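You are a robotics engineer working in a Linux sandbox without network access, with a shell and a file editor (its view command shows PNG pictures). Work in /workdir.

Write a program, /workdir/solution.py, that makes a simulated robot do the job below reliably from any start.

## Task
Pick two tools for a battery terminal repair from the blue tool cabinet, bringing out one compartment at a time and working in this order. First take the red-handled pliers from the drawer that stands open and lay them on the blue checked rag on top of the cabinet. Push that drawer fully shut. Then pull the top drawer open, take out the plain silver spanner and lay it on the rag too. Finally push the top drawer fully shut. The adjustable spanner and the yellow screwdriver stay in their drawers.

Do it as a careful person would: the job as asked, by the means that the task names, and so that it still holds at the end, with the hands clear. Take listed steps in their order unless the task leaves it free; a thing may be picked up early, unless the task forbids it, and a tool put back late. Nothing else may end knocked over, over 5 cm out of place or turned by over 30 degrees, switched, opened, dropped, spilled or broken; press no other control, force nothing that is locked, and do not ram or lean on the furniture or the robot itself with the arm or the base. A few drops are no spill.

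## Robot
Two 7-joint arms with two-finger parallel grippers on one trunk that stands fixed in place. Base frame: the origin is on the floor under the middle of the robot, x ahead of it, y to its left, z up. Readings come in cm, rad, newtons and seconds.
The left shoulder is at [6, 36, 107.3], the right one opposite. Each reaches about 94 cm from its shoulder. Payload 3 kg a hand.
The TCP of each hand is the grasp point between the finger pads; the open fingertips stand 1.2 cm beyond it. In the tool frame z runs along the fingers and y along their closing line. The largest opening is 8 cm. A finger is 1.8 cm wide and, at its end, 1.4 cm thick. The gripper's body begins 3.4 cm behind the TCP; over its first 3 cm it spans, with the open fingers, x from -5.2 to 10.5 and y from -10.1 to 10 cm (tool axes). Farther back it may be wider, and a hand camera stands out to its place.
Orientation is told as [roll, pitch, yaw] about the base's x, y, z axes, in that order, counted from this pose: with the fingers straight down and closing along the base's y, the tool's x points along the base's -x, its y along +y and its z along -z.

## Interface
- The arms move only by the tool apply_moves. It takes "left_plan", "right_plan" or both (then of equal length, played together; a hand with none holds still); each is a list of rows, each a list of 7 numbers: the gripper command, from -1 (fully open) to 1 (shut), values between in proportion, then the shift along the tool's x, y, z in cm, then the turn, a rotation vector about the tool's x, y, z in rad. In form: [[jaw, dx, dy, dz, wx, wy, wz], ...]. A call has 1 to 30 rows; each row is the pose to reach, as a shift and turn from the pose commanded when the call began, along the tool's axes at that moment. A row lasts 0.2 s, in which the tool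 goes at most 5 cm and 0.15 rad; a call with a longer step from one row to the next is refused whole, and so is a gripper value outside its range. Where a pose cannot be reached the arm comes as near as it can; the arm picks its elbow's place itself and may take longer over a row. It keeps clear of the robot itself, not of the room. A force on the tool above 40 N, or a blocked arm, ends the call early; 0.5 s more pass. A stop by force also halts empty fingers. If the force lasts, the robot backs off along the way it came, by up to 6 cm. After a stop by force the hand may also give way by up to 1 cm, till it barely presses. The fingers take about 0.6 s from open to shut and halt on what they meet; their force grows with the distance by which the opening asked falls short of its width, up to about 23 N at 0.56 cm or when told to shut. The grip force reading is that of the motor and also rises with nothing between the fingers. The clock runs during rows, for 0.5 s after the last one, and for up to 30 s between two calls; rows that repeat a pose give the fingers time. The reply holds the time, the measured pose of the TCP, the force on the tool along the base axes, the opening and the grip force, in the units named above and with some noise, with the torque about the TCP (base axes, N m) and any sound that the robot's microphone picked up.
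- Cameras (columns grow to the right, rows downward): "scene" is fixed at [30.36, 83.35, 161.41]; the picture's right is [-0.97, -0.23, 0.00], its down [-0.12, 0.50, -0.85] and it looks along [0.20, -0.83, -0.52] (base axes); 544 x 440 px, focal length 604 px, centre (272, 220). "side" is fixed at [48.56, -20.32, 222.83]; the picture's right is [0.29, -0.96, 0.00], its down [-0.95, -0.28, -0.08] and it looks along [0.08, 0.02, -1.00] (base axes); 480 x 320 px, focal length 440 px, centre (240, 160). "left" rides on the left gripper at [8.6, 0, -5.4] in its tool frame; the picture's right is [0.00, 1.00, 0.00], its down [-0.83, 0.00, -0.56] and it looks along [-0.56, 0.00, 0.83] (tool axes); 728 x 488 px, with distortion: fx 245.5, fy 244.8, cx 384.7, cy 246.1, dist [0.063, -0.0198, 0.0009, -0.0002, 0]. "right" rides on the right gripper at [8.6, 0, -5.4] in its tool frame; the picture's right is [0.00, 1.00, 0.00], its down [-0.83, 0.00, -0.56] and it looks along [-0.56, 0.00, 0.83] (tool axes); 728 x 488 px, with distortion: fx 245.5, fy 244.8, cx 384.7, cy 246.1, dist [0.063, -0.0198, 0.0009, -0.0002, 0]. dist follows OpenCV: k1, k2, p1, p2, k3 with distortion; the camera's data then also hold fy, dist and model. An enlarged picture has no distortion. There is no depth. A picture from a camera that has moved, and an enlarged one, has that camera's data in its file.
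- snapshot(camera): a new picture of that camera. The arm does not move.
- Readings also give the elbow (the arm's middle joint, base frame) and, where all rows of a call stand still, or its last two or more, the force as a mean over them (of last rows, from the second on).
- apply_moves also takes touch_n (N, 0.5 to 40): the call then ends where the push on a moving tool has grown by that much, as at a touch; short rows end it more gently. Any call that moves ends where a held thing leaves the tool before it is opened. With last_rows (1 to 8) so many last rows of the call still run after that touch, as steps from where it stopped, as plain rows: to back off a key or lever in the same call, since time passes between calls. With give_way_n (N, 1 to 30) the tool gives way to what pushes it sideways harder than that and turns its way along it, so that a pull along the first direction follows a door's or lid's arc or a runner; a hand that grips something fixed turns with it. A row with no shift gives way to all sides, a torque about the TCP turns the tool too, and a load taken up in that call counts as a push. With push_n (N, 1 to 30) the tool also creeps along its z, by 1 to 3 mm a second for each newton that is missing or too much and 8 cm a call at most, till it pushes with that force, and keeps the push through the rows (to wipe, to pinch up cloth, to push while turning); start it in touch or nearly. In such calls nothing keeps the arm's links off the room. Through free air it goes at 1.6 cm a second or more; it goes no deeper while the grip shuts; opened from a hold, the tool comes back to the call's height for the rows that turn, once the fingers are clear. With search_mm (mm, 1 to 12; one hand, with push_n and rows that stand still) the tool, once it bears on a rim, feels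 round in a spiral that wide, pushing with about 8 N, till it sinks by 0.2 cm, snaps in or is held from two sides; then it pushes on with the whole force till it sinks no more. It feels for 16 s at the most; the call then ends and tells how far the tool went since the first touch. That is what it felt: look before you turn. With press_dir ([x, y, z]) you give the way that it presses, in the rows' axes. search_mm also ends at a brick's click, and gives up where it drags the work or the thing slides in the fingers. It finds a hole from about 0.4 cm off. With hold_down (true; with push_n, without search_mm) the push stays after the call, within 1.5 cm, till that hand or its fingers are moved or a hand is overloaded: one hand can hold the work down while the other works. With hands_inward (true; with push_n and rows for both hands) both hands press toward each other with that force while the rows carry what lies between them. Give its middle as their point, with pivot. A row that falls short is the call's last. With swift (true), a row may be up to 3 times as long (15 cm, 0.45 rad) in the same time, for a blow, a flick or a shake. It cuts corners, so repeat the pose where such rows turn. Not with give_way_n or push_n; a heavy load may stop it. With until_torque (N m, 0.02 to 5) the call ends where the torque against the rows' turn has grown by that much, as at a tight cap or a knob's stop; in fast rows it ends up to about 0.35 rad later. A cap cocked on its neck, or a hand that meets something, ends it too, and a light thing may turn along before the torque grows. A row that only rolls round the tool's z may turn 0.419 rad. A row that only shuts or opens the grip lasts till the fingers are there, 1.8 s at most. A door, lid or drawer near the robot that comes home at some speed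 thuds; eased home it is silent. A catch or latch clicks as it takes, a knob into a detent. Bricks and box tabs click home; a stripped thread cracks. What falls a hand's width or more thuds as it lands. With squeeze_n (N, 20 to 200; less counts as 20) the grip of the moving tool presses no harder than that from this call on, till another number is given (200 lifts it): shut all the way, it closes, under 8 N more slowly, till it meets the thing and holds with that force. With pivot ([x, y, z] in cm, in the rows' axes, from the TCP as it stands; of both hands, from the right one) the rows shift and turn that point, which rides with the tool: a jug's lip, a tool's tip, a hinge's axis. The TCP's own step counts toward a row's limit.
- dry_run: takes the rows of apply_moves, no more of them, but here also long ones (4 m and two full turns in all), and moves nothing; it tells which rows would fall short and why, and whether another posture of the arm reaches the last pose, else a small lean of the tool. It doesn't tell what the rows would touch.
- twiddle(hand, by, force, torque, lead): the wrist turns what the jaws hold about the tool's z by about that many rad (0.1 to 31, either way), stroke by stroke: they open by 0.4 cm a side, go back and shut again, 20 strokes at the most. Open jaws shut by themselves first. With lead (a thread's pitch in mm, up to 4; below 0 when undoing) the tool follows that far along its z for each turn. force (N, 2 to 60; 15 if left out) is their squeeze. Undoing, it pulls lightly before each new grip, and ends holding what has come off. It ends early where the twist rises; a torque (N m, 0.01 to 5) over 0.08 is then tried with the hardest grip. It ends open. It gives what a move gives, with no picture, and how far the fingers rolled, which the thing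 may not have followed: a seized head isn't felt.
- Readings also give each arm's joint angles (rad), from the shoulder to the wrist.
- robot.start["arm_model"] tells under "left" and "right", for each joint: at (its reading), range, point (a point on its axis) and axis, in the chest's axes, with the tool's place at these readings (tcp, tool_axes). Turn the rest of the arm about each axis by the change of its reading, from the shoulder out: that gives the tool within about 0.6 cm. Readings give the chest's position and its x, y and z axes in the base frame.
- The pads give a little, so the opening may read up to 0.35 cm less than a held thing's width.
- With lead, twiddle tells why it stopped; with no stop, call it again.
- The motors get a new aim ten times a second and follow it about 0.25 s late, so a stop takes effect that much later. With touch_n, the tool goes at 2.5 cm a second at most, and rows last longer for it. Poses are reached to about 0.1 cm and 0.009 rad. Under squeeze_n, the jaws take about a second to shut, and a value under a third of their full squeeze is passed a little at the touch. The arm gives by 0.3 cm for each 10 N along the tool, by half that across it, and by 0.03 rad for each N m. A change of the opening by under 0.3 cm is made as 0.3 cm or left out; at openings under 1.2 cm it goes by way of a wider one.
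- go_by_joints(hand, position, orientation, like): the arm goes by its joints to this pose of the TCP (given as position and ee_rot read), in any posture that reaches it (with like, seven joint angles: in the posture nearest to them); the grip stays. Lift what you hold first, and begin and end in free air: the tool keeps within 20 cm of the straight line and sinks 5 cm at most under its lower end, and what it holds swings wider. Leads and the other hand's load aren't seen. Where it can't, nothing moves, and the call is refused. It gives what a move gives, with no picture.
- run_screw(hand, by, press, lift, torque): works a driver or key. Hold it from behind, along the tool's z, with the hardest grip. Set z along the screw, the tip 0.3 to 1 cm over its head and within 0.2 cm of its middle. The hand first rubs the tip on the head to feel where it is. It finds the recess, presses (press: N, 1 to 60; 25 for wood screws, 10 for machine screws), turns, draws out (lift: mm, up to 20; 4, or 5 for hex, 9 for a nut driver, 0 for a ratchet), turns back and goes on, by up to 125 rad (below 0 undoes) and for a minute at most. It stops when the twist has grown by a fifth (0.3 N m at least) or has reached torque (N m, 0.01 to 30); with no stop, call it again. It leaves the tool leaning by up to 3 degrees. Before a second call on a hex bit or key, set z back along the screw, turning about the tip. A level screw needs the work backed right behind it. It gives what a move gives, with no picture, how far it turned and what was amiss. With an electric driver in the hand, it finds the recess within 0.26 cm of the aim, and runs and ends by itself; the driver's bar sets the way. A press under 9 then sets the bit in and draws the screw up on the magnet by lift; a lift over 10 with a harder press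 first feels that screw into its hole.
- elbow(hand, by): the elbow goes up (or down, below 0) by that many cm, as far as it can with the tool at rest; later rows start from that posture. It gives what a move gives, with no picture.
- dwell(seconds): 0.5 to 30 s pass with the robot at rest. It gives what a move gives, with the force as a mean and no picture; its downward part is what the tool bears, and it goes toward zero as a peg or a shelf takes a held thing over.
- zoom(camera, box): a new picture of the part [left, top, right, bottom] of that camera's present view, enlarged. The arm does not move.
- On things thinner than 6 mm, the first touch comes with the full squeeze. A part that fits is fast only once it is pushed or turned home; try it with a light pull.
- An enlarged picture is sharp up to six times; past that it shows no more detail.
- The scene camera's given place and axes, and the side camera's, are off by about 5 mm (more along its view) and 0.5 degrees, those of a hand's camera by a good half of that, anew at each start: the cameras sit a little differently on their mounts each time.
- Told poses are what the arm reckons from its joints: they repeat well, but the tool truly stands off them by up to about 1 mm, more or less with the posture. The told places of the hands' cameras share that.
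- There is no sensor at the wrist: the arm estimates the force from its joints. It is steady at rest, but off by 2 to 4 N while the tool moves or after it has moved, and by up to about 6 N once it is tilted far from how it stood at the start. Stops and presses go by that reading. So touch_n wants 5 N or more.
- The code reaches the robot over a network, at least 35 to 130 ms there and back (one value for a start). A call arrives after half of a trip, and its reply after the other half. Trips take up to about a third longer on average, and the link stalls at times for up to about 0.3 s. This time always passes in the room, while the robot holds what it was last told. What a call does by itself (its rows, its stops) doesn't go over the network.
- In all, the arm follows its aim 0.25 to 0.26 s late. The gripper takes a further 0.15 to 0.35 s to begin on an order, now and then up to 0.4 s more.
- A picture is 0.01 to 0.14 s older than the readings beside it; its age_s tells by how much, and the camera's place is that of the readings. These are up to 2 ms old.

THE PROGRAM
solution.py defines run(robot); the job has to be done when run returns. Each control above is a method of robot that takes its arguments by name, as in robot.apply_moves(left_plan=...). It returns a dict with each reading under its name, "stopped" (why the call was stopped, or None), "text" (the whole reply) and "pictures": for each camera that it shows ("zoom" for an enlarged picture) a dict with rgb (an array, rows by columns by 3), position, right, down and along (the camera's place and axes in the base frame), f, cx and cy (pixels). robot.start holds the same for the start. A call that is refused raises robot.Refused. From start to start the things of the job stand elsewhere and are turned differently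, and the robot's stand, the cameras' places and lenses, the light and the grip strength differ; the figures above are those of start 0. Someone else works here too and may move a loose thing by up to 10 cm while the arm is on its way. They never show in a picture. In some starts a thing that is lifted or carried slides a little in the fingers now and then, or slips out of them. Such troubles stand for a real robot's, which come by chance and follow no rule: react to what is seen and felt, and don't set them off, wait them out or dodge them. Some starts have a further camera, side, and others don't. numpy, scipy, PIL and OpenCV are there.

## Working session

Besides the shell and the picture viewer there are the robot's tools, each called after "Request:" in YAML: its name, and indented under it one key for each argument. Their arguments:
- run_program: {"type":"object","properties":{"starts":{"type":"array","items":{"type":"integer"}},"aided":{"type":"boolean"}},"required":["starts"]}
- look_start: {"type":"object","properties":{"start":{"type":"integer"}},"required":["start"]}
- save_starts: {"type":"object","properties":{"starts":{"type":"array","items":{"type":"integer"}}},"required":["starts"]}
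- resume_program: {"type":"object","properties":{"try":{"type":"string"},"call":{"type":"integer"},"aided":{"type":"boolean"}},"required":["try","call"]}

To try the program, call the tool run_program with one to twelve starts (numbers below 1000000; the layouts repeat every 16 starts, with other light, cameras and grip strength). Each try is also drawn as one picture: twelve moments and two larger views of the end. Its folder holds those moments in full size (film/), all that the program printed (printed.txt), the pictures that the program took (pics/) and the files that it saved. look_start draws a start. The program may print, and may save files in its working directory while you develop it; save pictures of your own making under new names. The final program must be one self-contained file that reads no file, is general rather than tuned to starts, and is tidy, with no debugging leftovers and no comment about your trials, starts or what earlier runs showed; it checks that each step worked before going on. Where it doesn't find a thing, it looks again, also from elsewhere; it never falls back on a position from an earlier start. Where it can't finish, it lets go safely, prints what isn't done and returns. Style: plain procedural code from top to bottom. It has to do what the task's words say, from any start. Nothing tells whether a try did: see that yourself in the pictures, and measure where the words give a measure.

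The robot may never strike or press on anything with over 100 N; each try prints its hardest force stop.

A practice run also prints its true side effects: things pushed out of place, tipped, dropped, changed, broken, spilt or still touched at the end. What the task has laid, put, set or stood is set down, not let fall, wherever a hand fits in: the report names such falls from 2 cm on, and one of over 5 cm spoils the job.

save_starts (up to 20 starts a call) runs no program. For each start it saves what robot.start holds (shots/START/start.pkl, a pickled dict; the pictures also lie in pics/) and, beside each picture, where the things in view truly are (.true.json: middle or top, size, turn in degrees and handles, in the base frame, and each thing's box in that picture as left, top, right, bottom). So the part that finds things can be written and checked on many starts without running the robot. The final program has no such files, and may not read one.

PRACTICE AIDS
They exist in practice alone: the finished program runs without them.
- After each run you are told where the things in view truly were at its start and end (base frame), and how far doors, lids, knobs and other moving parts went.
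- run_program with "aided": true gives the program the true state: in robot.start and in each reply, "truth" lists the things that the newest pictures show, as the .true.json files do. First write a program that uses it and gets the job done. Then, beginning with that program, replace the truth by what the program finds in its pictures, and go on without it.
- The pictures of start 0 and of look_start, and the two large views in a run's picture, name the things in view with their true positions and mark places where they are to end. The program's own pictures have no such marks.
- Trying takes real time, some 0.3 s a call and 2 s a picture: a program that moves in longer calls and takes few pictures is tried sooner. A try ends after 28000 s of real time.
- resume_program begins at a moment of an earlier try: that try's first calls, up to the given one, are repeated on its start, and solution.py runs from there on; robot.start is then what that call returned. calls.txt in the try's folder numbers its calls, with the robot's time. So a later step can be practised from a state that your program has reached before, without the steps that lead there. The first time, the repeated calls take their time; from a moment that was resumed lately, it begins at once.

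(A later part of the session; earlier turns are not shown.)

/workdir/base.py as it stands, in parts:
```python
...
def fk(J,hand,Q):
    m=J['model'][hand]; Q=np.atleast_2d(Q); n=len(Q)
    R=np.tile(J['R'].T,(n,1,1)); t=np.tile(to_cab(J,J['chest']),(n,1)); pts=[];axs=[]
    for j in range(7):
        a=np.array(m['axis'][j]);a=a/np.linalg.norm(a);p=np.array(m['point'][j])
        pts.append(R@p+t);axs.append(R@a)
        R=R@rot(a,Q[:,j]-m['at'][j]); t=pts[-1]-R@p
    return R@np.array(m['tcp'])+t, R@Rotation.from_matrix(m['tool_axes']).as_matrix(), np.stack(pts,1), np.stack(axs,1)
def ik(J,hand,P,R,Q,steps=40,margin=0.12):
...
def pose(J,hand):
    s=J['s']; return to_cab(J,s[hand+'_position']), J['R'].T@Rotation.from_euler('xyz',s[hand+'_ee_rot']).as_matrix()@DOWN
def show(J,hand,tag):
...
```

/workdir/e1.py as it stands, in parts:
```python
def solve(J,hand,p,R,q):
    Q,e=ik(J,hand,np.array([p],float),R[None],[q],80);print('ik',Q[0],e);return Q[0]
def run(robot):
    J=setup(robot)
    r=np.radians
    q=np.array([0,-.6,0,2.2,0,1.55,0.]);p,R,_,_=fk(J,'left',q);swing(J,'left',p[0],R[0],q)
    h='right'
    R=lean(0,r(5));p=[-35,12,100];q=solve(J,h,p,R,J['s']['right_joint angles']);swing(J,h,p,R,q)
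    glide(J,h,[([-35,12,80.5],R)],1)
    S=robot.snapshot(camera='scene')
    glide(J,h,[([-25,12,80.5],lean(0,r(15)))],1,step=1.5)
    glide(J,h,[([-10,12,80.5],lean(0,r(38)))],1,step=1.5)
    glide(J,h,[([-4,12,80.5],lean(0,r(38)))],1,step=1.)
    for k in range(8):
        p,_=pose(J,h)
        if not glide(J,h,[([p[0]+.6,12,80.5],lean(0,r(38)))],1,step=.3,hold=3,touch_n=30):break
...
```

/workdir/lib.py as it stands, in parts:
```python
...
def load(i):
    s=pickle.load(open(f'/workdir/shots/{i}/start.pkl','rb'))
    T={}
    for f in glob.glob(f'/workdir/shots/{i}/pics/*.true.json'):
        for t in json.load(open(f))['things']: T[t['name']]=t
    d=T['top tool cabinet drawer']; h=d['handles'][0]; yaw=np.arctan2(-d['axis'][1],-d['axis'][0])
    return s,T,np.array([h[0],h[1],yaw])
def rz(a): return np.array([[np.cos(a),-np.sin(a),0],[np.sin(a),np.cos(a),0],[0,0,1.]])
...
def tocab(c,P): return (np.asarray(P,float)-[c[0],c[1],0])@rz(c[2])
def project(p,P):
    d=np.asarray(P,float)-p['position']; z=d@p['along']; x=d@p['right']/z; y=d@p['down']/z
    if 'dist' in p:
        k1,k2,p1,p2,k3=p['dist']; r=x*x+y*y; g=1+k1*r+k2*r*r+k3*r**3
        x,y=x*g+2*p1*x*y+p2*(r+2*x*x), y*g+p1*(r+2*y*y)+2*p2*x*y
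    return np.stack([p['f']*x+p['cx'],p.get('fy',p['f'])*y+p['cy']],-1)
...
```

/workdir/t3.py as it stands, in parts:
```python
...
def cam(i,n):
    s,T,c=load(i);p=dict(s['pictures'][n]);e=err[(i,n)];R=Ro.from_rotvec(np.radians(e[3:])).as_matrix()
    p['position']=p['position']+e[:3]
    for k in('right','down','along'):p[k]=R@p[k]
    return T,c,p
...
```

View /workdir/tmp/a.png

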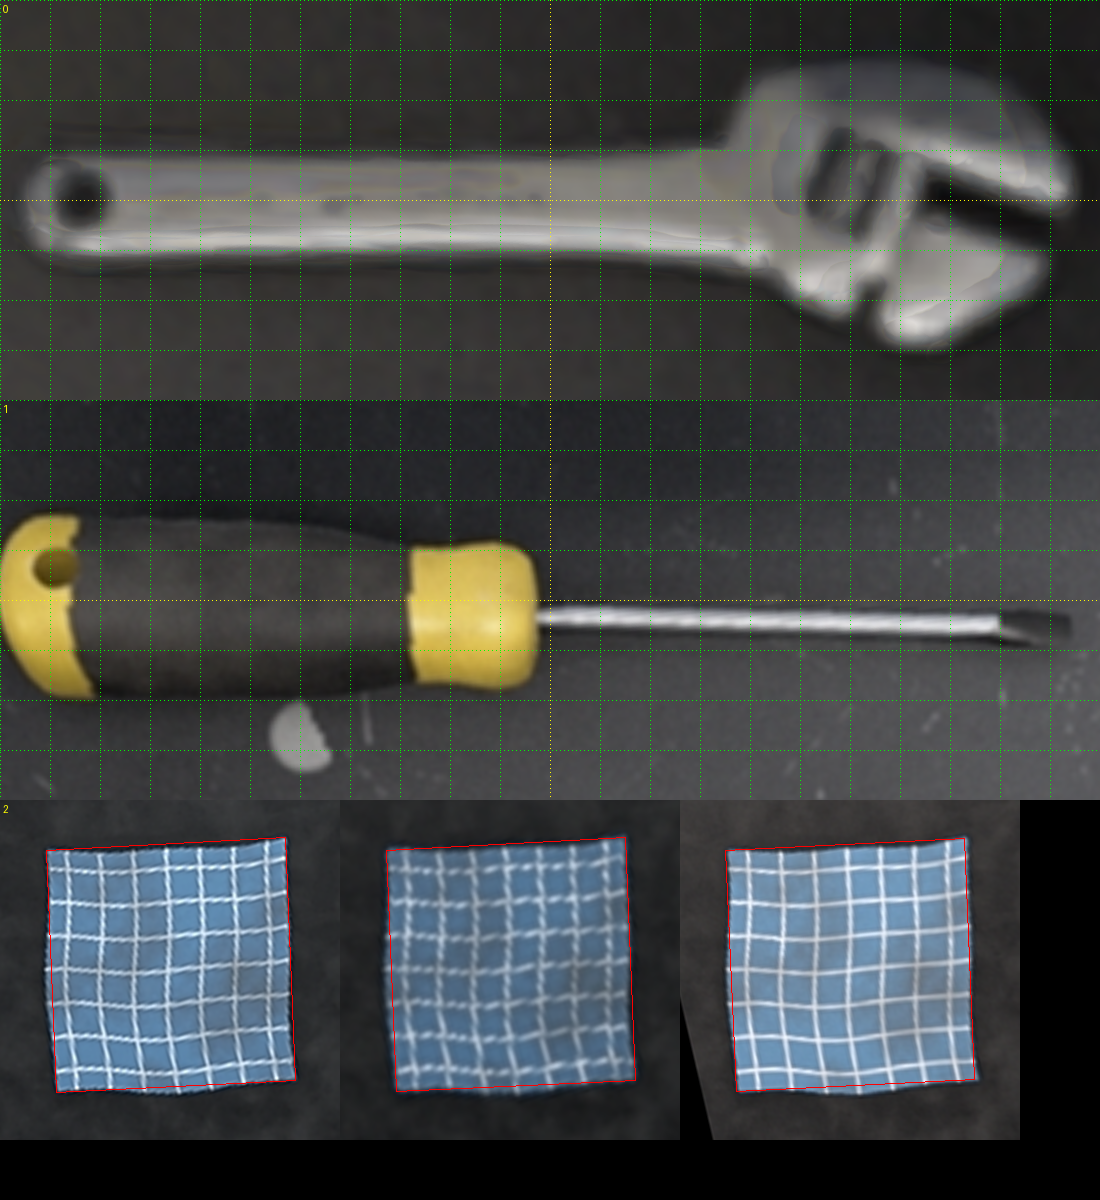

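```bash
cd /workdir; mkdir -p src; cat > src/1_model.py <<'E'
"""Bring the pliers and the spanner from the tool cabinet onto the rag, one drawer at a time.

Lengths are in cm and angles in rad. Once the cabinet is found, all places are in its own frame:
x runs into the cabinet, y to the left and z up, from the floor under the middle of a shut handle.
The dict `job` carries the robot, its last readings and all that has been seen so far.
"""
from itertools import product

import cv2
import numpy as np
from scipy.optimize import least_squares
from scipy.spatial.transform import Rotation

# The cabinet. Drawer 0 is the top one and drawer 1 the one under it.
LIP_X, FRONT_X, BACK_X, HALF_WIDTH = -0.2, 3.1, 48.1, 33.1
MAT_Z, RAG_Z, RIM_Z, RIM = 96.1, 96.4, 96.9, 0.8
HANDLE_Z, FLOOR_Z = (92.8, 82.0), (83.6, 72.8)
HANDLE_HALF, LIP_HEIGHT, PANEL, DRAWER_HALF, WIDE_OPEN = 29.1, 2.6, 1.6, 29.4, 36.5
DRAWER_NAME = ("top drawer", "second drawer")
TOP = "top of the cabinet"
RAG_HALF = 12.0

# Each tool in its own frame, u along it. "paint" lists strokes (u0, v0, u1, v1, radius) by colour;
# "grips" lists (u, width there), the one nearest to its balance point first.
TOOLS = {
    "pliers": dict(
        half=(8.7, 2.7), height=1.7, grips=[(0.6, 4.7), (-1.5, 5.1), (4.8, 2.5), (-4.0, 5.4), (-7.0, 5.4)],
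        paint=dict(red=[(-7.8, s * 2.05, -3.5, s * 2.05, 0.65) for s in (-1, 1)]
                   + [(-3.5, s * 2.05, 1.0, s * 1.55, 0.65) for s in (-1, 1)],
                   steel=[(4.2, 0, 7.6, 0, 1.15)])),
    "spanner": dict(
        half=(8.8, 1.5), height=1.0, grips=[(0.3, 1.3), (-2.0, 1.2), (2.5, 1.4), (-4.5, 1.2), (4.5, 1.5)],
        paint=dict(steel=[(-6.4, 0, 3.0, 0, 0.6), (3.0, 0, 6.2, 0, 0.75)]
                   + [(6.9, s * 0.8, 8.1, s * 1.0, 0.5) for s in (-1, 1)]
                   + [(-7.2, s * 0.7, -8.1, s * 0.7, 0.25) for s in (-1, 1)])),
    "adjustable spanner": dict(
        half=(10.4, 2.8), height=1.6, paint=dict(steel=[(-9.4, 0, 4.0, 0, 1.0), (6.2, 0, 7.5, 0, 2.4)])),
    "screwdriver": dict(
        half=(10.7, 1.8), height=3.2,
        paint=dict(yellow=[(-10.0, -0.9, -10.0, 0.9, 0.7), (-1.3, -0.2, -1.3, 0.2, 1.25)],
                   steel=[(0.5, 0, 8.8, 0, 0.3)])),
}
STAYS_IN = ("screwdriver", "adjustable spanner")

# The robot. Boxes are (x0, x1, y0, y1, z0, z1); those of its stand are in the base frame.
HANDS = ("right", "left")
DOWN = np.diag([-1.0, 1.0, -1.0])
STAND = np.array([(-23, 18, -53, 53, 0, 74), (-18, -10, -4, 4, 0, 200),
                  (-9, 14, 28, 44, 74, 114), (-9, 14, -44, -28, 74, 114)], float)
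ARM_BALLS = 10
CAMERA_AT = np.array([8.7, 0.0, -5.4])
CAMERA_SLANT = 0.597
FULL_WIDTH = 8.0


# ---------------------------------------------------------------- geometry

def turn(axis, angle):
    """Rotation matrices about a unit axis, one for each angle."""
    k = np.cross(np.eye(3), axis)
    angle = np.asarray(angle, float)[..., None, None]
    return np.eye(3) + np.sin(angle) * k + (1 - np.cos(angle)) * (k @ k)


def yawed(angle):
    return turn((0, 0, 1), angle)


def wrap(angle):
    return (angle + np.pi) % (2 * np.pi) - np.pi


def attitude(heading, tilt, spin=0.0, roll=0.0):
    """Tool axes with the fingers tilted from straight down toward a heading, spun about their own line."""
    return yawed(heading) @ turn((0, 1, 0), -tilt) @ turn((1, 0, 0), roll) @ yawed(spin) @ DOWN


def tip_reach(axes, way):
    """How far the shut fingertips stand out from the TCP along a direction."""
    x, y, z = np.moveaxis(np.asarray(way, float) @ axes, -1, 0)
    return 0.9 * abs(x) + 1.3 * abs(y) + 1.2 * z


def to_base(job, points):
    return np.asarray(points, float) @ job["axes"].T + job["origin"]


def to_cabinet(job, points):
    return (np.asarray(points, float) - job["origin"]) @ job["axes"]


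def room_boxes(opened):
    """The cabinet with its drawers out by these lengths, the two walls and the bench with its things."""
    boxes = [(FRONT_X, BACK_X, -HALF_WIDTH, HALF_WIDTH, HANDLE_Z[0], MAT_Z),
             (FRONT_X, FRONT_X + RIM, -HALF_WIDTH, HALF_WIDTH, HANDLE_Z[0], RIM_Z),
             (FRONT_X, BACK_X, DRAWER_HALF, HALF_WIDTH, 0, RIM_Z),
             (FRONT_X, BACK_X, -HALF_WIDTH, -DRAWER_HALF, 0, RIM_Z),
             (LIP_X, BACK_X, -HALF_WIDTH, HALF_WIDTH, 0, FLOOR_Z[1] - 1.4),
             (-150, 70, -70, -45, 0, 250), (50.5, 70, -70, 150, 0, 250),
             (-45, 50, 43, 150, 0, 80), (-5, 50, 48, 150, 0, 105)]
    for out, high, floor in zip(opened, HANDLE_Z, FLOOR_Z):
        front, low = FRONT_X - out, floor - 1.3
        boxes += [(LIP_X - out, front, -HANDLE_HALF, HANDLE_HALF, high - LIP_HEIGHT, high),
                  (front, front + PANEL, -31.3, 31.3, low, high + 0.1),
                  (front, 5, DRAWER_HALF, 30.5, low, high - 2.1),
                  (front, 5, -30.5, -DRAWER_HALF, low, high - 2.1),
                  (front, front + 41, -30, 30, low, floor)]
    return np.array(boxes, float)


def box_gap(points, boxes):
    """Distance of each point from the nearest box, below zero inside one."""
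    x, y, z = np.moveaxis(points, -1, 0).astype(np.float32)
    gap = np.full(x.shape, 99, np.float32)
    for x0, x1, y0, y1, z0, z1 in boxes.astype(np.float32):
        d = np.maximum(x0 - x, x - x1), np.maximum(y0 - y, y - y1), np.maximum(z0 - z, z - z1)
        outside = np.sqrt(sum(np.maximum(k, 0) ** 2 for k in d))
        gap = np.minimum(gap, outside + np.minimum(np.maximum(np.maximum(d[0], d[1]), d[2]), 0))
    return gap


def ball_gap(points, balls):
    """Distance of each point from the nearest of the balls (x, y, z, radius)."""
    gap = np.full(points.shape[:-1], 99.0)
    for ball in balls:
        gap = np.minimum(gap, np.linalg.norm(points - ball[:3], axis=-1) - ball[3])
    return gap


# ---------------------------------------------------------------- the arm's model

def forward(job, hand, q):
    """TCP, tool axes, and a point and the axis of each joint, for each row of joint angles."""
    model = job["model"][hand]
    rot, shift = job["axes"].T[None], to_cabinet(job, job["chest"])[None]
    points, axes = [], []
    for j in range(7):
        axis, point = np.array(model["axis"][j]), np.array(model["point"][j])
        axis = axis / np.linalg.norm(axis)
        at = rot @ point + shift
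        rot = rot @ turn(axis, q[:, j] - model["at"][j])
        shift = at - rot @ point
        points.append(rot @ point + shift)
        axes.append(rot @ axis)
    tool = rot @ Rotation.from_matrix(model["tool_axes"]).as_matrix()
    return rot @ model["tcp"] + shift, tool, np.stack(points, 1), np.stack(axes, 1)


def joint_range(job, hand):
    """The joints' limits, less a margin; the elbow also keeps short of full stretch."""
    low, high = np.array(job["model"][hand]["range"]).T
    low[3] = 0.45
    return low + 0.13, high - 0.13


def inverse(job, hand, position, axes, q, steps):
    """Joint angles near q that reach the poses, and by how much each one misses."""
    low, high = joint_range(job, hand)
    for step in range(steps + 1):
        tcp, tool, points, hinges = forward(job, hand, q)
        twist = Rotation.from_matrix(axes @ tool.transpose(0, 2, 1)).as_rotvec()
        error = np.concatenate([(position - tcp) / 30, twist], 1)[..., None]
        miss = 30 * np.linalg.norm(error, axis=(1, 2))
        if step == steps or miss.max() < 0.02:
            return q, miss
        jacobian = np.concatenate([np.cross(hinges, tcp[:, None] - points) / 30, hinges], 2)
        pull = (jacobian @ error)[..., 0]
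        jacobian[((q <= low) & (pull < 0)) | ((q >= high) & (pull > 0))] = 0
        damped = jacobian.transpose(0, 2, 1) @ jacobian + 0.002 * np.eye(6)
        change = (jacobian @ np.linalg.solve(damped, error))[..., 0]
        q = np.clip(q + change / np.maximum(1, abs(change).max(1, keepdims=True) / 0.4), low, high)


def hand_balls(width):
    """Balls in the tool frame that cover wrist, gripper and camera. The fingers' ones come last and
    stop short of the tips, so that a touch that is meant does not count as a collision."""
    balls = [(x, y, -4.6, 1.2) for x in (-0.9, 0.9) for y in np.linspace(-8.9, 8.9, 9)]
    balls += [(0, y, -7.8, 2.8) for y in np.linspace(-7.5, 7.5, 5)] + [(0, y, -12.5, 3.5) for y in (-6.8, 6.8)]
    balls += [(-4.2, y, z, 1.25) for y in (-1, 1) for z in (-5.8, -6.9)] + [(9.3, 0, -6.5, 2.0), (6, 0, -8, 1.2)]
    balls += [(0, 0, z, 4.8) for z in (-14, -17.5, -21, -24.5)]
    balls += [(0, s * (width / 2 + out), z, 1.0) for out, z in ((1.6, -2.8), (0.9, -1.0)) for s in (-1, 1)]
    return np.array(balls, float)


def robot_balls(job, hand, q, carried):
    """Centres and radii of the balls that cover one arm's links and, after them, the carried ones."""
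    tcp, tool, points, hinges = forward(job, hand, q)
    shoulder, upper, elbow, wrist = points[:, 1], points[:, 2], points[:, 3], points[:, 5]
    forearm = 38.4 * hinges[:, 4] * np.sign(np.sum(hinges[:, 4] * (wrist - elbow), 1, keepdims=True))
    links = [shoulder + part * (upper - shoulder) for part in (0.5, 0.8)]
    links += [elbow + side * hinges[:, 3] for side in (-6, 6)]
    links += [wrist - part * forearm for part in (0.85, 0.6)]
    links += [wrist - part * forearm + side * hinges[:, 5] for part in (0.3, 0) for side in (-6.5, 6.5)]
    centres = np.concatenate([np.stack(links, 1), tcp[:, None] + carried[..., :3] @ tool.transpose(0, 2, 1)], 1)
    return centres, np.r_[7, 7, 6.5, 6.5, 6.5, 6.5, 5, 5, 5.5, 5.5, carried[:, 3]]


def joints(job, hand):
    return np.array(job["now"][hand + "_joint angles"], float)


def pose(job, hand):
    axes = Rotation.from_euler("xyz", job["now"][hand + "_ee_rot"]).as_matrix() @ DOWN
    return to_cabinet(job, job["now"][hand + "_position"]), job["axes"].T @ axes


def standing_balls(job, hand):
    """The balls (x, y, z, radius) of an arm as it stands now, with its fingertips."""
    width = job["now"][hand + "_width"]
    tips = [(0, s * (width / 2 + 0.7), 0.3, 1.2) for s in (-1, 1)]
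    centres, radii = robot_balls(job, hand, joints(job, hand)[None], np.r_[hand_balls(width), tips])
    return np.c_[centres[0], radii]


def other(hand):
    return HANDS[1 - HANDS.index(hand)]


def clearance(job, hand, q, boxes, width):
    """For each posture, the room left round the hand, or round the links less a margin for them."""
    centres, radii = robot_balls(job, hand, q.reshape(-1, 7), hand_balls(width))
    gap = box_gap(centres, boxes) - radii
    gap[:, :ARM_BALLS] -= 1.5
    own = np.minimum(box_gap(to_base(job, centres[:, 4:]), STAND),
                     ball_gap(centres[:, 4:], standing_balls(job, other(hand))[np.r_[:ARM_BALLS, 28:45]]))
    upper_arm = np.linalg.norm(centres[:, ARM_BALLS:, None] - centres[:, None, :2], axis=-1).min(2) - 7
    own[:, ARM_BALLS - 4:] = np.minimum(own[:, ARM_BALLS - 4:], upper_arm)
    return np.minimum(gap.min(1), (own - radii[4:]).min(1) - 1.5).reshape(q.shape[:-1])
E
cat > src/2_see.py <<'E'


# ---------------------------------------------------------------- seeing

def project(view, points):
    """Pixels (column, row) of points, and whether each one lies in the picture."""
    x, y, depth = np.moveaxis((points - view["at"]) @ view["axes"], -1, 0)
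    x, y = x / np.maximum(depth, 0.1), y / np.maximum(depth, 0.1)
    k1, k2, p1, p2, k3 = view.get("dist", np.zeros(5))
    r = x * x + y * y
    stretch = 1 + r * (k1 + r * (k2 + r * k3))
    column = view["cx"] + view["f"] * (x * stretch + 2 * p1 * x * y + p2 * (r + 2 * x * x))
    row = view["cy"] + view.get("fy", view["f"]) * (y * stretch + p1 * (r + 2 * y * y) + 2 * p2 * x * y)
    rows, columns = view["rgb"].shape[:2]
    inside = (depth > 1) & (r < 3) & (column > 2) & (column < columns - 2) & (row > 2) & (row < rows - 2)
    return np.stack([column, row], -1) - 0.5, inside


def sample(image, pixels):
    pixels = np.clip(pixels, -1e4, 1e4).astype(np.float32)
    return cv2.remap(image, pixels[..., 0], pixels[..., 1], cv2.INTER_LINEAR)


def make_view(job, camera, picture):
    """A picture with its camera's corrected place in the cabinet's frame, and the arms as they stood."""
    axes = job["axes"].T @ np.array([picture["right"], picture["down"], picture["along"]], float).T
    at = to_cabinet(job, picture["position"])
    error = job["mount"].get(camera, np.zeros(6))
    balls = np.concatenate([standing_balls(job, hand) for hand in HANDS])
    balls = balls[np.linalg.norm(balls[:, :3] - at, axis=1) > balls[:, 3] + 2.8]
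    return dict(picture, camera=camera, rgb=np.asarray(picture["rgb"], np.float32), balls=balls,
                at=at + axes @ error[:3], axes=axes @ Rotation.from_rotvec(error[3:]).as_matrix())


def take_view(job, camera):
    return make_view(job, camera, job["robot"].snapshot(camera=camera)["pictures"][camera])


def in_sight(view, points, boxes):
    """Whether each point is in the picture and hidden neither by a box nor by an arm."""
    rays = (points - view["at"]).astype(np.float32)
    length = np.linalg.norm(rays, axis=-1)
    rays = rays / length[..., None] + 1e-9
    clear = project(view, points)[1]
    for box in boxes:
        a, b = (box[0::2] - view["at"]) / rays, (box[1::2] - view["at"]) / rays
        enter, leave = np.minimum(a, b).max(-1), np.maximum(a, b).min(-1)
        clear &= (enter > leave) | (leave < 0) | (enter > length - 0.3)
    for ball in view["balls"]:
        along = rays @ (ball[:3] - view["at"])
        beside = np.sum((ball[:3] - view["at"]) ** 2) - along ** 2
        clear &= (along < 0) | (along > length) | (beside > (ball[3] + 0.6) ** 2)
    return clear


def top_view(view, bounds, z, scale, boxes):
    """The picture laid out on a level plane, rows along x and columns along y, and what of it is seen."""
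    x, y = np.meshgrid(np.arange(*bounds[:2], 1 / scale), np.arange(*bounds[2:], 1 / scale), indexing="ij")
    points = np.stack([x, y, np.full(x.shape, z)], -1)
    return sample(view["rgb"], project(view, points)[0]), in_sight(view, points, boxes), points


def ramp(value, low, high):
    return np.clip((value - low) / (high - low), 0, 1)


def blueness(rgb):
    return (rgb[..., 2] - rgb[..., 0]) / (rgb[..., 2] + rgb[..., 0] + 30)


def match(layers, kernels_at, angles, scale, bounds):
    """The place (x, y, angle) at which the turned kernels best fit the layers, and the fit there."""
    best = (-np.inf, None)
    for angle in angles:
        fit = sum(cv2.filter2D(layer.astype(np.float32), -1, kernel.astype(np.float32), borderType=cv2.BORDER_CONSTANT)
                  for layer, kernel in zip(layers, kernels_at(angle)))
        row, column = np.unravel_index(fit.argmax(), fit.shape)
        if fit[row, column] > best[0]:
            best = (float(fit[row, column]), np.array([bounds[0] + row / scale, bounds[2] + column / scale, angle]))
    return best[1], best[0]


def kernel_grid(reach, scale, angle):
    """The coordinates, along and across a turned shape, of a square kernel's cells."""
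    steps = np.arange(-round(reach * scale), round(reach * scale) + 1) / scale
    x, y = np.meshgrid(steps, steps, indexing="ij")
    return x * np.cos(angle) + y * np.sin(angle), y * np.cos(angle) - x * np.sin(angle)


def contrast_kernel(distance, band):
    """Weights that give a shape's inside less a band round it, from the signed distance to its outline."""
    inside, around = ramp(distance, 0.1, -0.1), ramp(distance, 0.1, 0.3) * (distance < band)
    return inside / inside.sum() - around / around.sum()


def rough_cabinet(job, pictures):
    """The cabinet's (x, y, yaw) in the base frame from its dark top, its blue rim and the top handle."""
    bounds, middle = (-10, 160, -130, 130), (FRONT_X + BACK_X) / 2
    layers = [0, 0, 0]
    for camera, picture in pictures.items():
        view = make_view(job, camera, picture)
        rgb, seen, _ = top_view(view, bounds, RIM_Z, 1, [])
        blue, bright = ramp(blueness(rgb), 0.1, 0.25), ramp(rgb.mean(-1), 80, 120)
        layers[0] += seen * (np.maximum(1 - bright, blue) - 0.7)
        layers[1] += seen * blue * (1 - bright)
        rgb, seen, _ = top_view(view, bounds, HANDLE_Z[0], 1, [])
        layers[2] += seen * ramp(rgb.mean(-1), 60, 110)

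    def kernels_at(angle):
        u, v = kernel_grid(42, 1, angle)
        edge = np.maximum(abs(u) - (BACK_X - middle), abs(v) - HALF_WIDTH)
        mat, rim, within = edge < -2, ramp(abs(edge + 0.3), 1.5, 0.5), abs(edge + 3) < 1
        handle = np.maximum(abs(u + middle - 1) - 2, abs(v) - HANDLE_HALF) < 0
        return mat / mat.sum(), 2 * (rim / rim.sum() - within / within.sum()), 0.3 * handle / handle.sum()

    (x, y, yaw), _ = match(layers, kernels_at, np.radians(np.arange(-100, 101, 2)), 1, bounds)
    return np.array([x - middle * np.cos(yaw), y - middle * np.sin(yaw), yaw])


def rim_edges(at):
    """Points on the borders of the blue rim and of the top handle, as a camera at this place sees them,
    each with a step toward its blue side."""
    sides = [((-1, 0), -FRONT_X), ((1, 0), BACK_X), ((0, -1), HALF_WIDTH), ((0, 1), HALF_WIDTH)]
    points, steps = [], []
    for (nx, ny), far in sides:
        out = np.array([nx, ny, 0.0])
        line = np.outer(np.linspace(-28, 28, 24), (0, 1, 0)) if nx else np.outer(np.linspace(7, 44, 16), (1, 0, 0))
        borders = [(far - RIM, MAT_Z if at @ out < far - RIM else RIM_Z, 1)]
        if at @ out < far:
            borders.append((far, RIM_Z, -1))
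        elif nx < 0:
            borders.append((far, HANDLE_Z[0], -1))
        for offset, z, side in borders:
            points.append(line + offset * out + (0, 0, z))
            steps.append(np.tile(side * out, (len(line), 1)))
    return np.concatenate(points), np.concatenate(steps)


def measure_edges(view, search):
    """Rim points, the pixels at which their edges are found and the edges' normals in the picture."""
    points, steps = rim_edges(view["at"])
    pixels = project(view, points)[0]
    run = project(view, points + 0.1 * np.cross(steps, (0, 0, 1)))[0] - pixels
    normals = run[:, ::-1] * (1, -1) / (np.linalg.norm(run, axis=1, keepdims=True) + 1e-9)
    normals *= np.sign(np.sum(normals * (project(view, points + 0.1 * steps)[0] - pixels), 1))[:, None]
    offsets = np.arange(-search, search + 0.01, 0.2)
    lines = pixels[:, None] + normals[:, None] * offsets[:, None]
    rgb = cv2.GaussianBlur(view["rgb"], (0, 0), 0.7)
    blue = rgb[..., 2] - rgb[..., 0]
    rise = sample(blue, lines + 0.8 * normals[:, None]) - sample(blue, lines - 0.8 * normals[:, None])
    best = rise.argmax(1)
    good = (rise.max(1) > 7) & (best > 0) & (best < len(offsets) - 1) & in_sight(view, points, [])
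    return points[good], lines[np.arange(len(best)), best][good], normals[good]


def set_frame(job, place):
    job["origin"], job["axes"] = np.array([place[0], place[1], 0]), yawed(place[2])


def fit_cabinet(job, pictures):
    """Fits the cabinet's frame and each camera's small error to the pictures. Tells whether it held."""
    set_frame(job, np.zeros(3))
    job["mount"] = {}
    guess = np.r_[rough_cabinet(job, pictures), np.zeros(6 * len(pictures))]
    doubt = np.concatenate([np.repeat((0.3, 0.005) if camera in HANDS else (0.5, 0.009), 3) for camera in pictures])
    unit = np.r_[1, 1, 0.02, doubt]

    def adopt(values):
        set_frame(job, values[:3])
        job["mount"] = dict(zip(pictures, values[3:].reshape(-1, 6)))

    def misses(values):
        """Pixels by which the edges are missed if the cabinet and the cameras are shifted to these values."""
        result = []
        for view, edge, old, new in zip(views, edges, guess[3:].reshape(-1, 6), values[3:].reshape(-1, 6)):
            moved = dict(view, at=view["at"] + view["axes"] @ (new - old)[:3],
                         axes=view["axes"] @ Rotation.from_rotvec((new - old)[3:]).as_matrix())
            points = to_cabinet(job, edge[0] @ yawed(values[2]).T + (values[0], values[1], 0))
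            result.append(np.sum((project(moved, points)[0] - edge[1]) * edge[2], 1))
        return np.concatenate(result)

    for search in (12, 7, 4, 3):
        adopt(guess)
        views = [make_view(job, camera, picture) for camera, picture in pictures.items()]
        edges = [measure_edges(view, search) for view in views]
        if sum(len(edge[0]) for edge in edges) < 80:
            return False
        found = least_squares(lambda v: np.r_[np.arcsinh(2 * misses(v)) / 2, v[3:] / doubt], guess, x_scale=unit).x
        fitting = np.concatenate([edge[0] for edge in edges])[abs(misses(found)) < 1]
        guess = found
    adopt(guess)
    return len(fitting) > 80 and np.sum(abs(fitting[:, 1]) > 31) > 12 and np.sum(fitting[:, 0] < 5) > 20


def measure_drawer(job, views, drawer):
    """How far a drawer stands out, from the line where its bright handle meets the blue; None if unseen."""
    out = np.arange(-1, 39, 0.1)
    x, y = np.meshgrid(FRONT_X - out, np.linspace(-26, 26, 27), indexing="ij")
    line = np.stack([x, y, np.full(x.shape, HANDLE_Z[drawer])], -1)
    above = room_boxes((job["opened"][0], 0))
    above = above[above[:, 4] > HANDLE_Z[drawer] - 0.1]
    votes, count = 0, 0
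    for view in views:
        handle, behind = (sample(view["rgb"], project(view, line + (step, 0, 0))[0]) for step in (-0.6, 0.6))
        seen = in_sight(view, line + (0.4, 0, 0), above)
        step = ramp(blueness(behind) - blueness(handle), 0, 0.3) * ramp(handle[..., 0] - behind[..., 0], 0, 40)
        votes, count = votes + np.sum(step * seen, 1), count + np.sum(seen, 1)
    fit = votes / np.maximum(count, 12)
    if fit.max() < 0.25:
        return None
    near = abs(out - out[np.argmax(fit > max(0.22, 0.45 * fit.max()))] - 0.6) < 1.5
    weight = np.maximum(fit - 0.5 * fit[near].max(), 0) * near
    return max(0.0, float(out @ weight / weight.sum()))


def find_rag(job, views):
    """Updates the rag's (x, y, yaw) from the views. Tells whether enough of it was seen."""
    bounds, layer, count = (FRONT_X + RIM + 0.4, BACK_X - RIM - 0.4, -31.8, 31.8), 0, 0
    for view in views:
        rgb, seen, _ = top_view(view, bounds, RAG_Z, 2, [])
        cloth = ramp(cv2.blur(rgb[..., 2], (3, 3)), 70, 100) * ramp(cv2.blur(blueness(rgb), (5, 5)), 0.03, 0.1)
        layer, count = layer + seen * (cloth - 0.5), count + seen

    def kernels_at(angle):
        u, v = kernel_grid(21, 2, angle)
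        edge = np.maximum(abs(u), abs(v)) - RAG_HALF
        kernel = ramp(edge, 0.3, -0.3) * 2 - 1
        return [kernel * (edge < 3) / np.sum(edge < 0) * 2 / 1.56]

    place, fit = match([layer / np.maximum(count, 1)], kernels_at, np.radians(np.arange(-45, 45, 3)), 2, bounds)
    job["rag_fit"] = fit
    if fit > 0.55:
        job["rag"] = place
    return fit > 0.55


def on_rag(job, points):
    """By how much points lie inside the rag's edge."""
    local = (points[..., :2] - job["rag"][:2]) @ yawed(job["rag"][2])[:2, :2]
    return RAG_HALF - abs(local).max(-1)


def colour_layers(job, view, where, bounds, z, scale):
    """How red, yellow and steel-like a surface looks, from -0.5 to 0.5, and 0 where it is not seen."""
    rgb, seen, points = top_view(view, bounds, z, scale, room_boxes(job["opened"]))
    r, g, b = np.moveaxis(rgb, -1, 0)
    red = ramp((r - np.maximum(g, b)) / (r + 15), 0.15, 0.35)
    yellow = ramp((np.minimum(r, g) - b) / (r + 15), 0.15, 0.3)
    grey = rgb.mean(-1)
    cloth = on_rag(job, points) if where == TOP else np.full(grey.shape, -9.0)
    bare = (seen & (cloth < -0.5)).astype(np.float32)
    filled = cv2.blur(np.minimum(grey, 110) * bare, (8 * scale,) * 2) / (cv2.blur(bare, (8 * scale,) * 2) + 1e-4)
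    ground = cv2.medianBlur(np.where(bare > 0, grey, filled).astype(np.uint8), 8 * scale + 1)
    steel = ramp((grey + 12) / (ground + 12.0), 1.15, 1.6)
    if np.any(seen & (cloth > 0)):
        weave = cv2.medianBlur(blueness(rgb), 3)
        plain = ramp(weave / max(0.05, np.median(weave[seen & (cloth > 0)])), 0.7, 0.4)
        steel = np.where(cloth > -0.5, cv2.morphologyEx(plain, cv2.MORPH_OPEN, np.ones((3, 3))), steel)
        seen &= abs(cloth) > 0.6
    steel = steel * (1 - np.maximum(red, yellow))
    return {colour: seen * (layer - 0.5) for colour, layer in dict(red=red, yellow=yellow, steel=steel).items()}


def find_tool(job, views, name, where):
    """A tool's place (x, y, yaw) in a drawer or on the top, and how well it fits there, from 0 to 1."""
    tool, scale = TOOLS[name], 4
    if where == TOP:
        bounds, z = (FRONT_X + RIM + 0.3, BACK_X - RIM - 0.3, -32, 32), RAG_Z
    else:
        front = FRONT_X + PANEL - job["opened"][where]
        bounds, z = (front + 0.3, min(front + 39, 16), -DRAWER_HALF + 0.3, DRAWER_HALF - 0.3), FLOOR_Z[where]
    seen = [colour_layers(job, view, where, bounds, z + 0.6 * tool["height"], scale) for view in views]
    layers = []
    for colour in tool["paint"]:
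        stack = np.array([layer[colour] for layer in seen])
        layers.append(np.where(stack.max(0) > 0, stack.max(0), stack.min(0)))
    shares = (1.0,) if len(layers) == 1 else (0.75, 0.25)

    def kernels_at(angle):
        u, v = kernel_grid(tool["half"][0] + 1.5, scale, angle)
        kernels = []
        for share, strokes in zip(shares, tool["paint"].values()):
            distance = np.inf
            for u0, v0, u1, v1, radius in strokes:
                t = np.clip(((u - u0) * (u1 - u0) + (v - v0) * (v1 - v0)) / ((u1 - u0) ** 2 + (v1 - v0) ** 2), 0, 1)
                distance = np.minimum(distance, np.hypot(u - u0 - t * (u1 - u0), v - v0 - t * (v1 - v0)) - radius)
            kernels.append(share * contrast_kernel(distance, 1.3))
        return kernels

    place, _ = match(layers, kernels_at, np.radians(np.arange(0, 360, 4)), scale, bounds)
    return match(layers, kernels_at, place[2] + np.radians(np.arange(-3, 4)), scale, bounds)
E
cat > tsee.py <<'E'
import sys,time
from lib import load,tocab,rz
exec(open('src/1_model.py').read()+open('src/2_see.py').read())
np.set_printoptions(precision=2,suppress=True,linewidth=200)
E=[]
for i in map(int,sys.argv[1:]):
    s,T,c=load(i);t=time.time()
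    job=dict(now=s,model=s['arm_model'],chest=np.array(s['chest position']),opened=[0,0])
    pics={k:v for k,v in s['pictures'].items() if k!='side' or i%2}
    ok=fit_cabinet(job,pics)
    yaw=np.arctan2(job['axes'][1,0],job['axes'][0,0])
    e=np.r_[tocab(c,job['origin'])[:2],np.degrees(yaw-c[2])];E.append(e)
    views=[make_view(job,k,v) for k,v in pics.items()]
    o0=measure_drawer(job,views,0);o1=measure_drawer(job,views,1);job['opened']=[o0 or 0,o1 or 0]
    rk=find_rag(job,views)
    P=T['pliers'];a=np.radians(P['yaw']);tp=to_cabinet(job,np.array(P['centre'])+rz(a)@[0,.73,0])
    out=[]
    for v in views[1:3]:
        p,f=find_tool(job,[v],'pliers',1);out.append(np.r_[p[:2]-tp[:2],np.degrees(wrap(p[2]+yaw-a)),f])
    p,f=find_tool(job,views[1:3],'adjustable spanner',1)
    print(i,ok,e,'open %.2f %.2f'%(o0 if o0 is not None else -9,o1 if o1 is not None else -9),'rag',job.get('rag'),'%.2f'%job['rag_fit'],*out,p,'%.2f'%f,'%.1fs'%(time.time()-t))
print(np.mean(E,0),np.std(E,0),np.abs(E).max(0))
E
python3 tsee.py {0..19}
```

```text
0 True [-0.45  0.44 -0.08] open 0.36 30.01 rag [24.3  -4.3   0.05] 0.91 [-0.23  0.48 -1.08  0.82] [ 0.02 -0.02 -0.08  0.92] [ -8.01 -14.1    4.75] 0.85 2.3s
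1 True [-0.56  0.73  0.13] open 0.34 29.52 rag [24.3  -4.3   0.05] 0.90 [-0.48  0.84  0.13  0.87] [-0.48  0.09  1.13  0.86] [ -8.02 -14.1    4.76] 0.82 2.7s
2 True [-0.1   0.36  0.09] open 0.35 29.67 rag [24.8  -4.3   0.05] 0.89 [0.16 0.51 0.09 0.69] [ 0.16 -0.49  1.09  0.92] [ -7.92 -13.85   4.76] 0.82 2.2s
3 True [-0.23  0.55  0.05] open 0.37 29.42 rag [24.3  -4.3   0.05] 0.92 [-0.06  0.71  1.05  0.8 ] [-0.31 -0.04 -0.95  0.92] [ -7.92 -13.6    4.78] 0.82 2.5s
4 True [-0.54  0.27  0.14] open 0.38 29.85 rag [24.3  -4.3   0.05] 0.86 [-0.31  0.62  1.14  0.86] [-0.31 -0.13 -0.86  0.72] [ -8.1  -13.85   4.75] 0.83 2.2s
5 True [-0.53  0.58 -0.07] open 0.36 29.45 rag [24.3  -4.3   0.05] 0.92 [-0.12  0.87  0.93  0.66] [-0.37  0.12 -0.07  0.8 ] [ -7.95 -14.35   4.75] 0.83 2.6s
6 True [-0.48  0.34 -0.17] open 0.29 29.47 rag [24.3  -4.3   0.05] 0.92 [-0.42  0.18  0.83  0.88] [-0.42 -0.32 -0.17  0.91] [ -7.97 -14.35   4.75] 0.85 2.2s
7 True [-0.52  0.31 -0.18] open 0.39 29.46 rag [24.3  -4.3   0.05] 0.88 [-0.64  0.62  0.82  0.64] [-0.64 -0.13 -1.18  0.74] [ -7.96 -13.85   4.76] 0.82 2.9s
8 True [-0.24  0.56  0.02] open 0.37 29.55 rag [24.3  -4.3   0.05] 0.92 [-0.04  0.71  2.02  0.82] [-0.04 -0.04 -0.98  0.59] [ -7.8  -13.6    4.78] 0.80 2.2s
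9 True [-0.87  0.22 -0.31] open 0.35 29.42 rag [24.3  -4.3   0.05] 0.91 [-0.36  0.36 -1.31  0.88] [-0.36 -0.14 -1.31  0.87] [ -7.92 -13.85   4.76] 0.86 2.8s
10 True [-0.15  0.44 -0.19] open 0.31 29.31 rag [24.3  -4.3   0.05] 0.91 [ 0.35  0.2  -1.19  0.83] [ 0.35 -0.05 -0.19  0.83] [ -7.81 -14.1    4.78] 0.83 2.2s
11 True [-0.4   0.36 -0.12] open 0.36 29.49 rag [24.3  -4.3   0.05] 0.82 [-0.14  0.56 -1.12  0.76] [-0.39 -0.19 -0.12  0.88] [ -7.99 -14.1    4.76] 0.84 2.4s
12 True [-0.65  0.12  0.03] open 0.37 29.62 rag [24.3  -4.3   0.05] 0.92 [-0.73  0.57  1.03  0.85] [-0.73 -0.18 -0.97  0.85] [ -8.12 -14.1    4.75] 0.82 2.1s
13 True [-0.59  0.43  0.01] open 0.35 29.41 rag [24.3  -4.3   0.05] 0.83 [-1.33  0.14  1.01  0.68] [-0.83 -0.11  1.01  0.64] [ -7.91 -14.1    4.76] 0.83 2.5s
14 True [-0.26  1.46  0.14] open 0.34 29.51 rag [24.3  -4.8   0.05] 0.91 [ 0.09  0.01 -0.86  0.74] [-0.16  0.76  0.14  0.93] [ -8.01 -14.1    4.76] 0.83 2.2s
15 True [-0.35  0.44  0.01] open 0.36 29.47 rag [24.3  -4.3   0.05] 0.64 [-0.49  0.51  1.01  0.7 ] [-0.49  0.01  0.01  0.79] [ -7.97 -13.85   4.76] 0.81 2.4s
16 True [-0.24  0.23  0.05] open 0.33 29.55 rag [24.3  -4.3   0.05] 0.83 [-0.33  0.5  -2.95  0.69] [-0.33 -0.25  0.05  0.84] [ -8.05 -14.1    4.76] 0.82 2.2s
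17 True [-0.5   0.13 -0.1 ] open 0.33 29.42 rag [24.3  -4.3   0.05] 0.90 [-0.02  0.5  -0.1   0.88] [-0.02 -0.25  0.9   0.84] [ -7.92 -14.1    4.75] 0.86 2.5s
18 True [-0.12 -0.11 -0.05] open 0.34 29.57 rag [24.3  -4.3   0.05] 0.90 [ 0.04 -0.18 -1.05  0.82] [  6.29 -37.93 139.95   0.2 ] [ -8.07 -13.85   4.75] 0.79 2.2s
19 True [-0.55  0.52 -0.23] open 0.35 29.49 rag [24.3  -4.3   0.05] 0.84 [-0.42  0.7   0.77  0.71] [-0.67 -0.05 -1.23  0.91] [ -7.99 -14.35   4.75] 0.82 2.4s
[-0.42  0.42 -0.04] [0.2  0.3  0.13] [0.87 1.46 0.31]
```

Request:
save_starts:
  starts: [20,21,22,23,24,25,26,27,28,29,30,31,32,33,34,35,46,62,78,94]

```text
shots/20: start.pkl, pics/000_scene.true.json, pics/000_right.true.json, pics/000_left.true.json, pics/000_side.true.json
shots/21: start.pkl, pics/000_scene.true.json, pics/000_right.true.json, pics/000_left.true.json, pics/000_side.true.json
shots/22: start.pkl, pics/000_scene.true.json, pics/000_right.true.json, pics/000_left.true.json, pics/000_side.true.json
shots/23: start.pkl, pics/000_scene.true.json, pics/000_right.true.json, pics/000_left.true.json, pics/000_side.true.json
shots/24: start.pkl, pics/000_scene.true.json, pics/000_right.true.json, pics/000_left.true.json, pics/000_side.true.json
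shots/25: start.pkl, pics/000_scene.true.json, pics/000_right.true.json, pics/000_left.true.json, pics/000_side.true.json
shots/26: start.pkl, pics/000_scene.true.json, pics/000_right.true.json, pics/000_left.true.json, pics/000_side.true.json
shots/27: start.pkl, pics/000_scene.true.json, pics/000_right.true.json, pics/000_left.true.json, pics/000_side.true.json
shots/28: start.pkl, pics/000_scene.true.json, pics/000_right.true.json, pics/000_left.true.json, pics/000_side.true.json
shots/29: start.pkl, pics/000_scene.true.json, pics/000_right.true.json, pics/000_left.true.json, pics/000_side.true.json
shots/30: start.pkl, pics/000_scene.true.json, pics/000_right.true.json, pics/000_left.true.json, pics/000_side.true.json
shots/31: start.pkl, pics/000_scene.true.json, pics/000_right.true.json, pics/000_left.true.json, pics/000_side.true.json
shots/32: start.pkl, pics/000_scene.true.json, pics/000_right.true.json, pics/000_left.true.json, pics/000_side.true.json
shots/33: start.pkl, pics/000_scene.true.json, pics/000_right.true.json, pics/000_left.true.json, pics/000_side.true.json
shots/34: start.pkl, pics/000_scene.true.json, pics/000_right.true.json, pics/000_left.true.json, pics/000_side.true.json
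shots/35: start.pkl, pics/000_scene.true.json, pics/000_right.true.json, pics/000_left.true.json, pics/000_side.true.json
shots/46: start.pkl, pics/000_scene.true.json, pics/000_right.true.json, pics/000_left.true.json, pics/000_side.true.json
shots/62: start.pkl, pics/000_scene.true.json, pics/000_right.true.json, pics/000_left.true.json, pics/000_side.true.json
shots/78: start.pkl, pics/000_scene.true.json, pics/000_right.true.json, pics/000_left.true.json, pics/000_side.true.json
shots/94: start.pkl, pics/000_scene.true.json, pics/000_right.true.json, pics/000_left.true.json, pics/000_side.true.json
```

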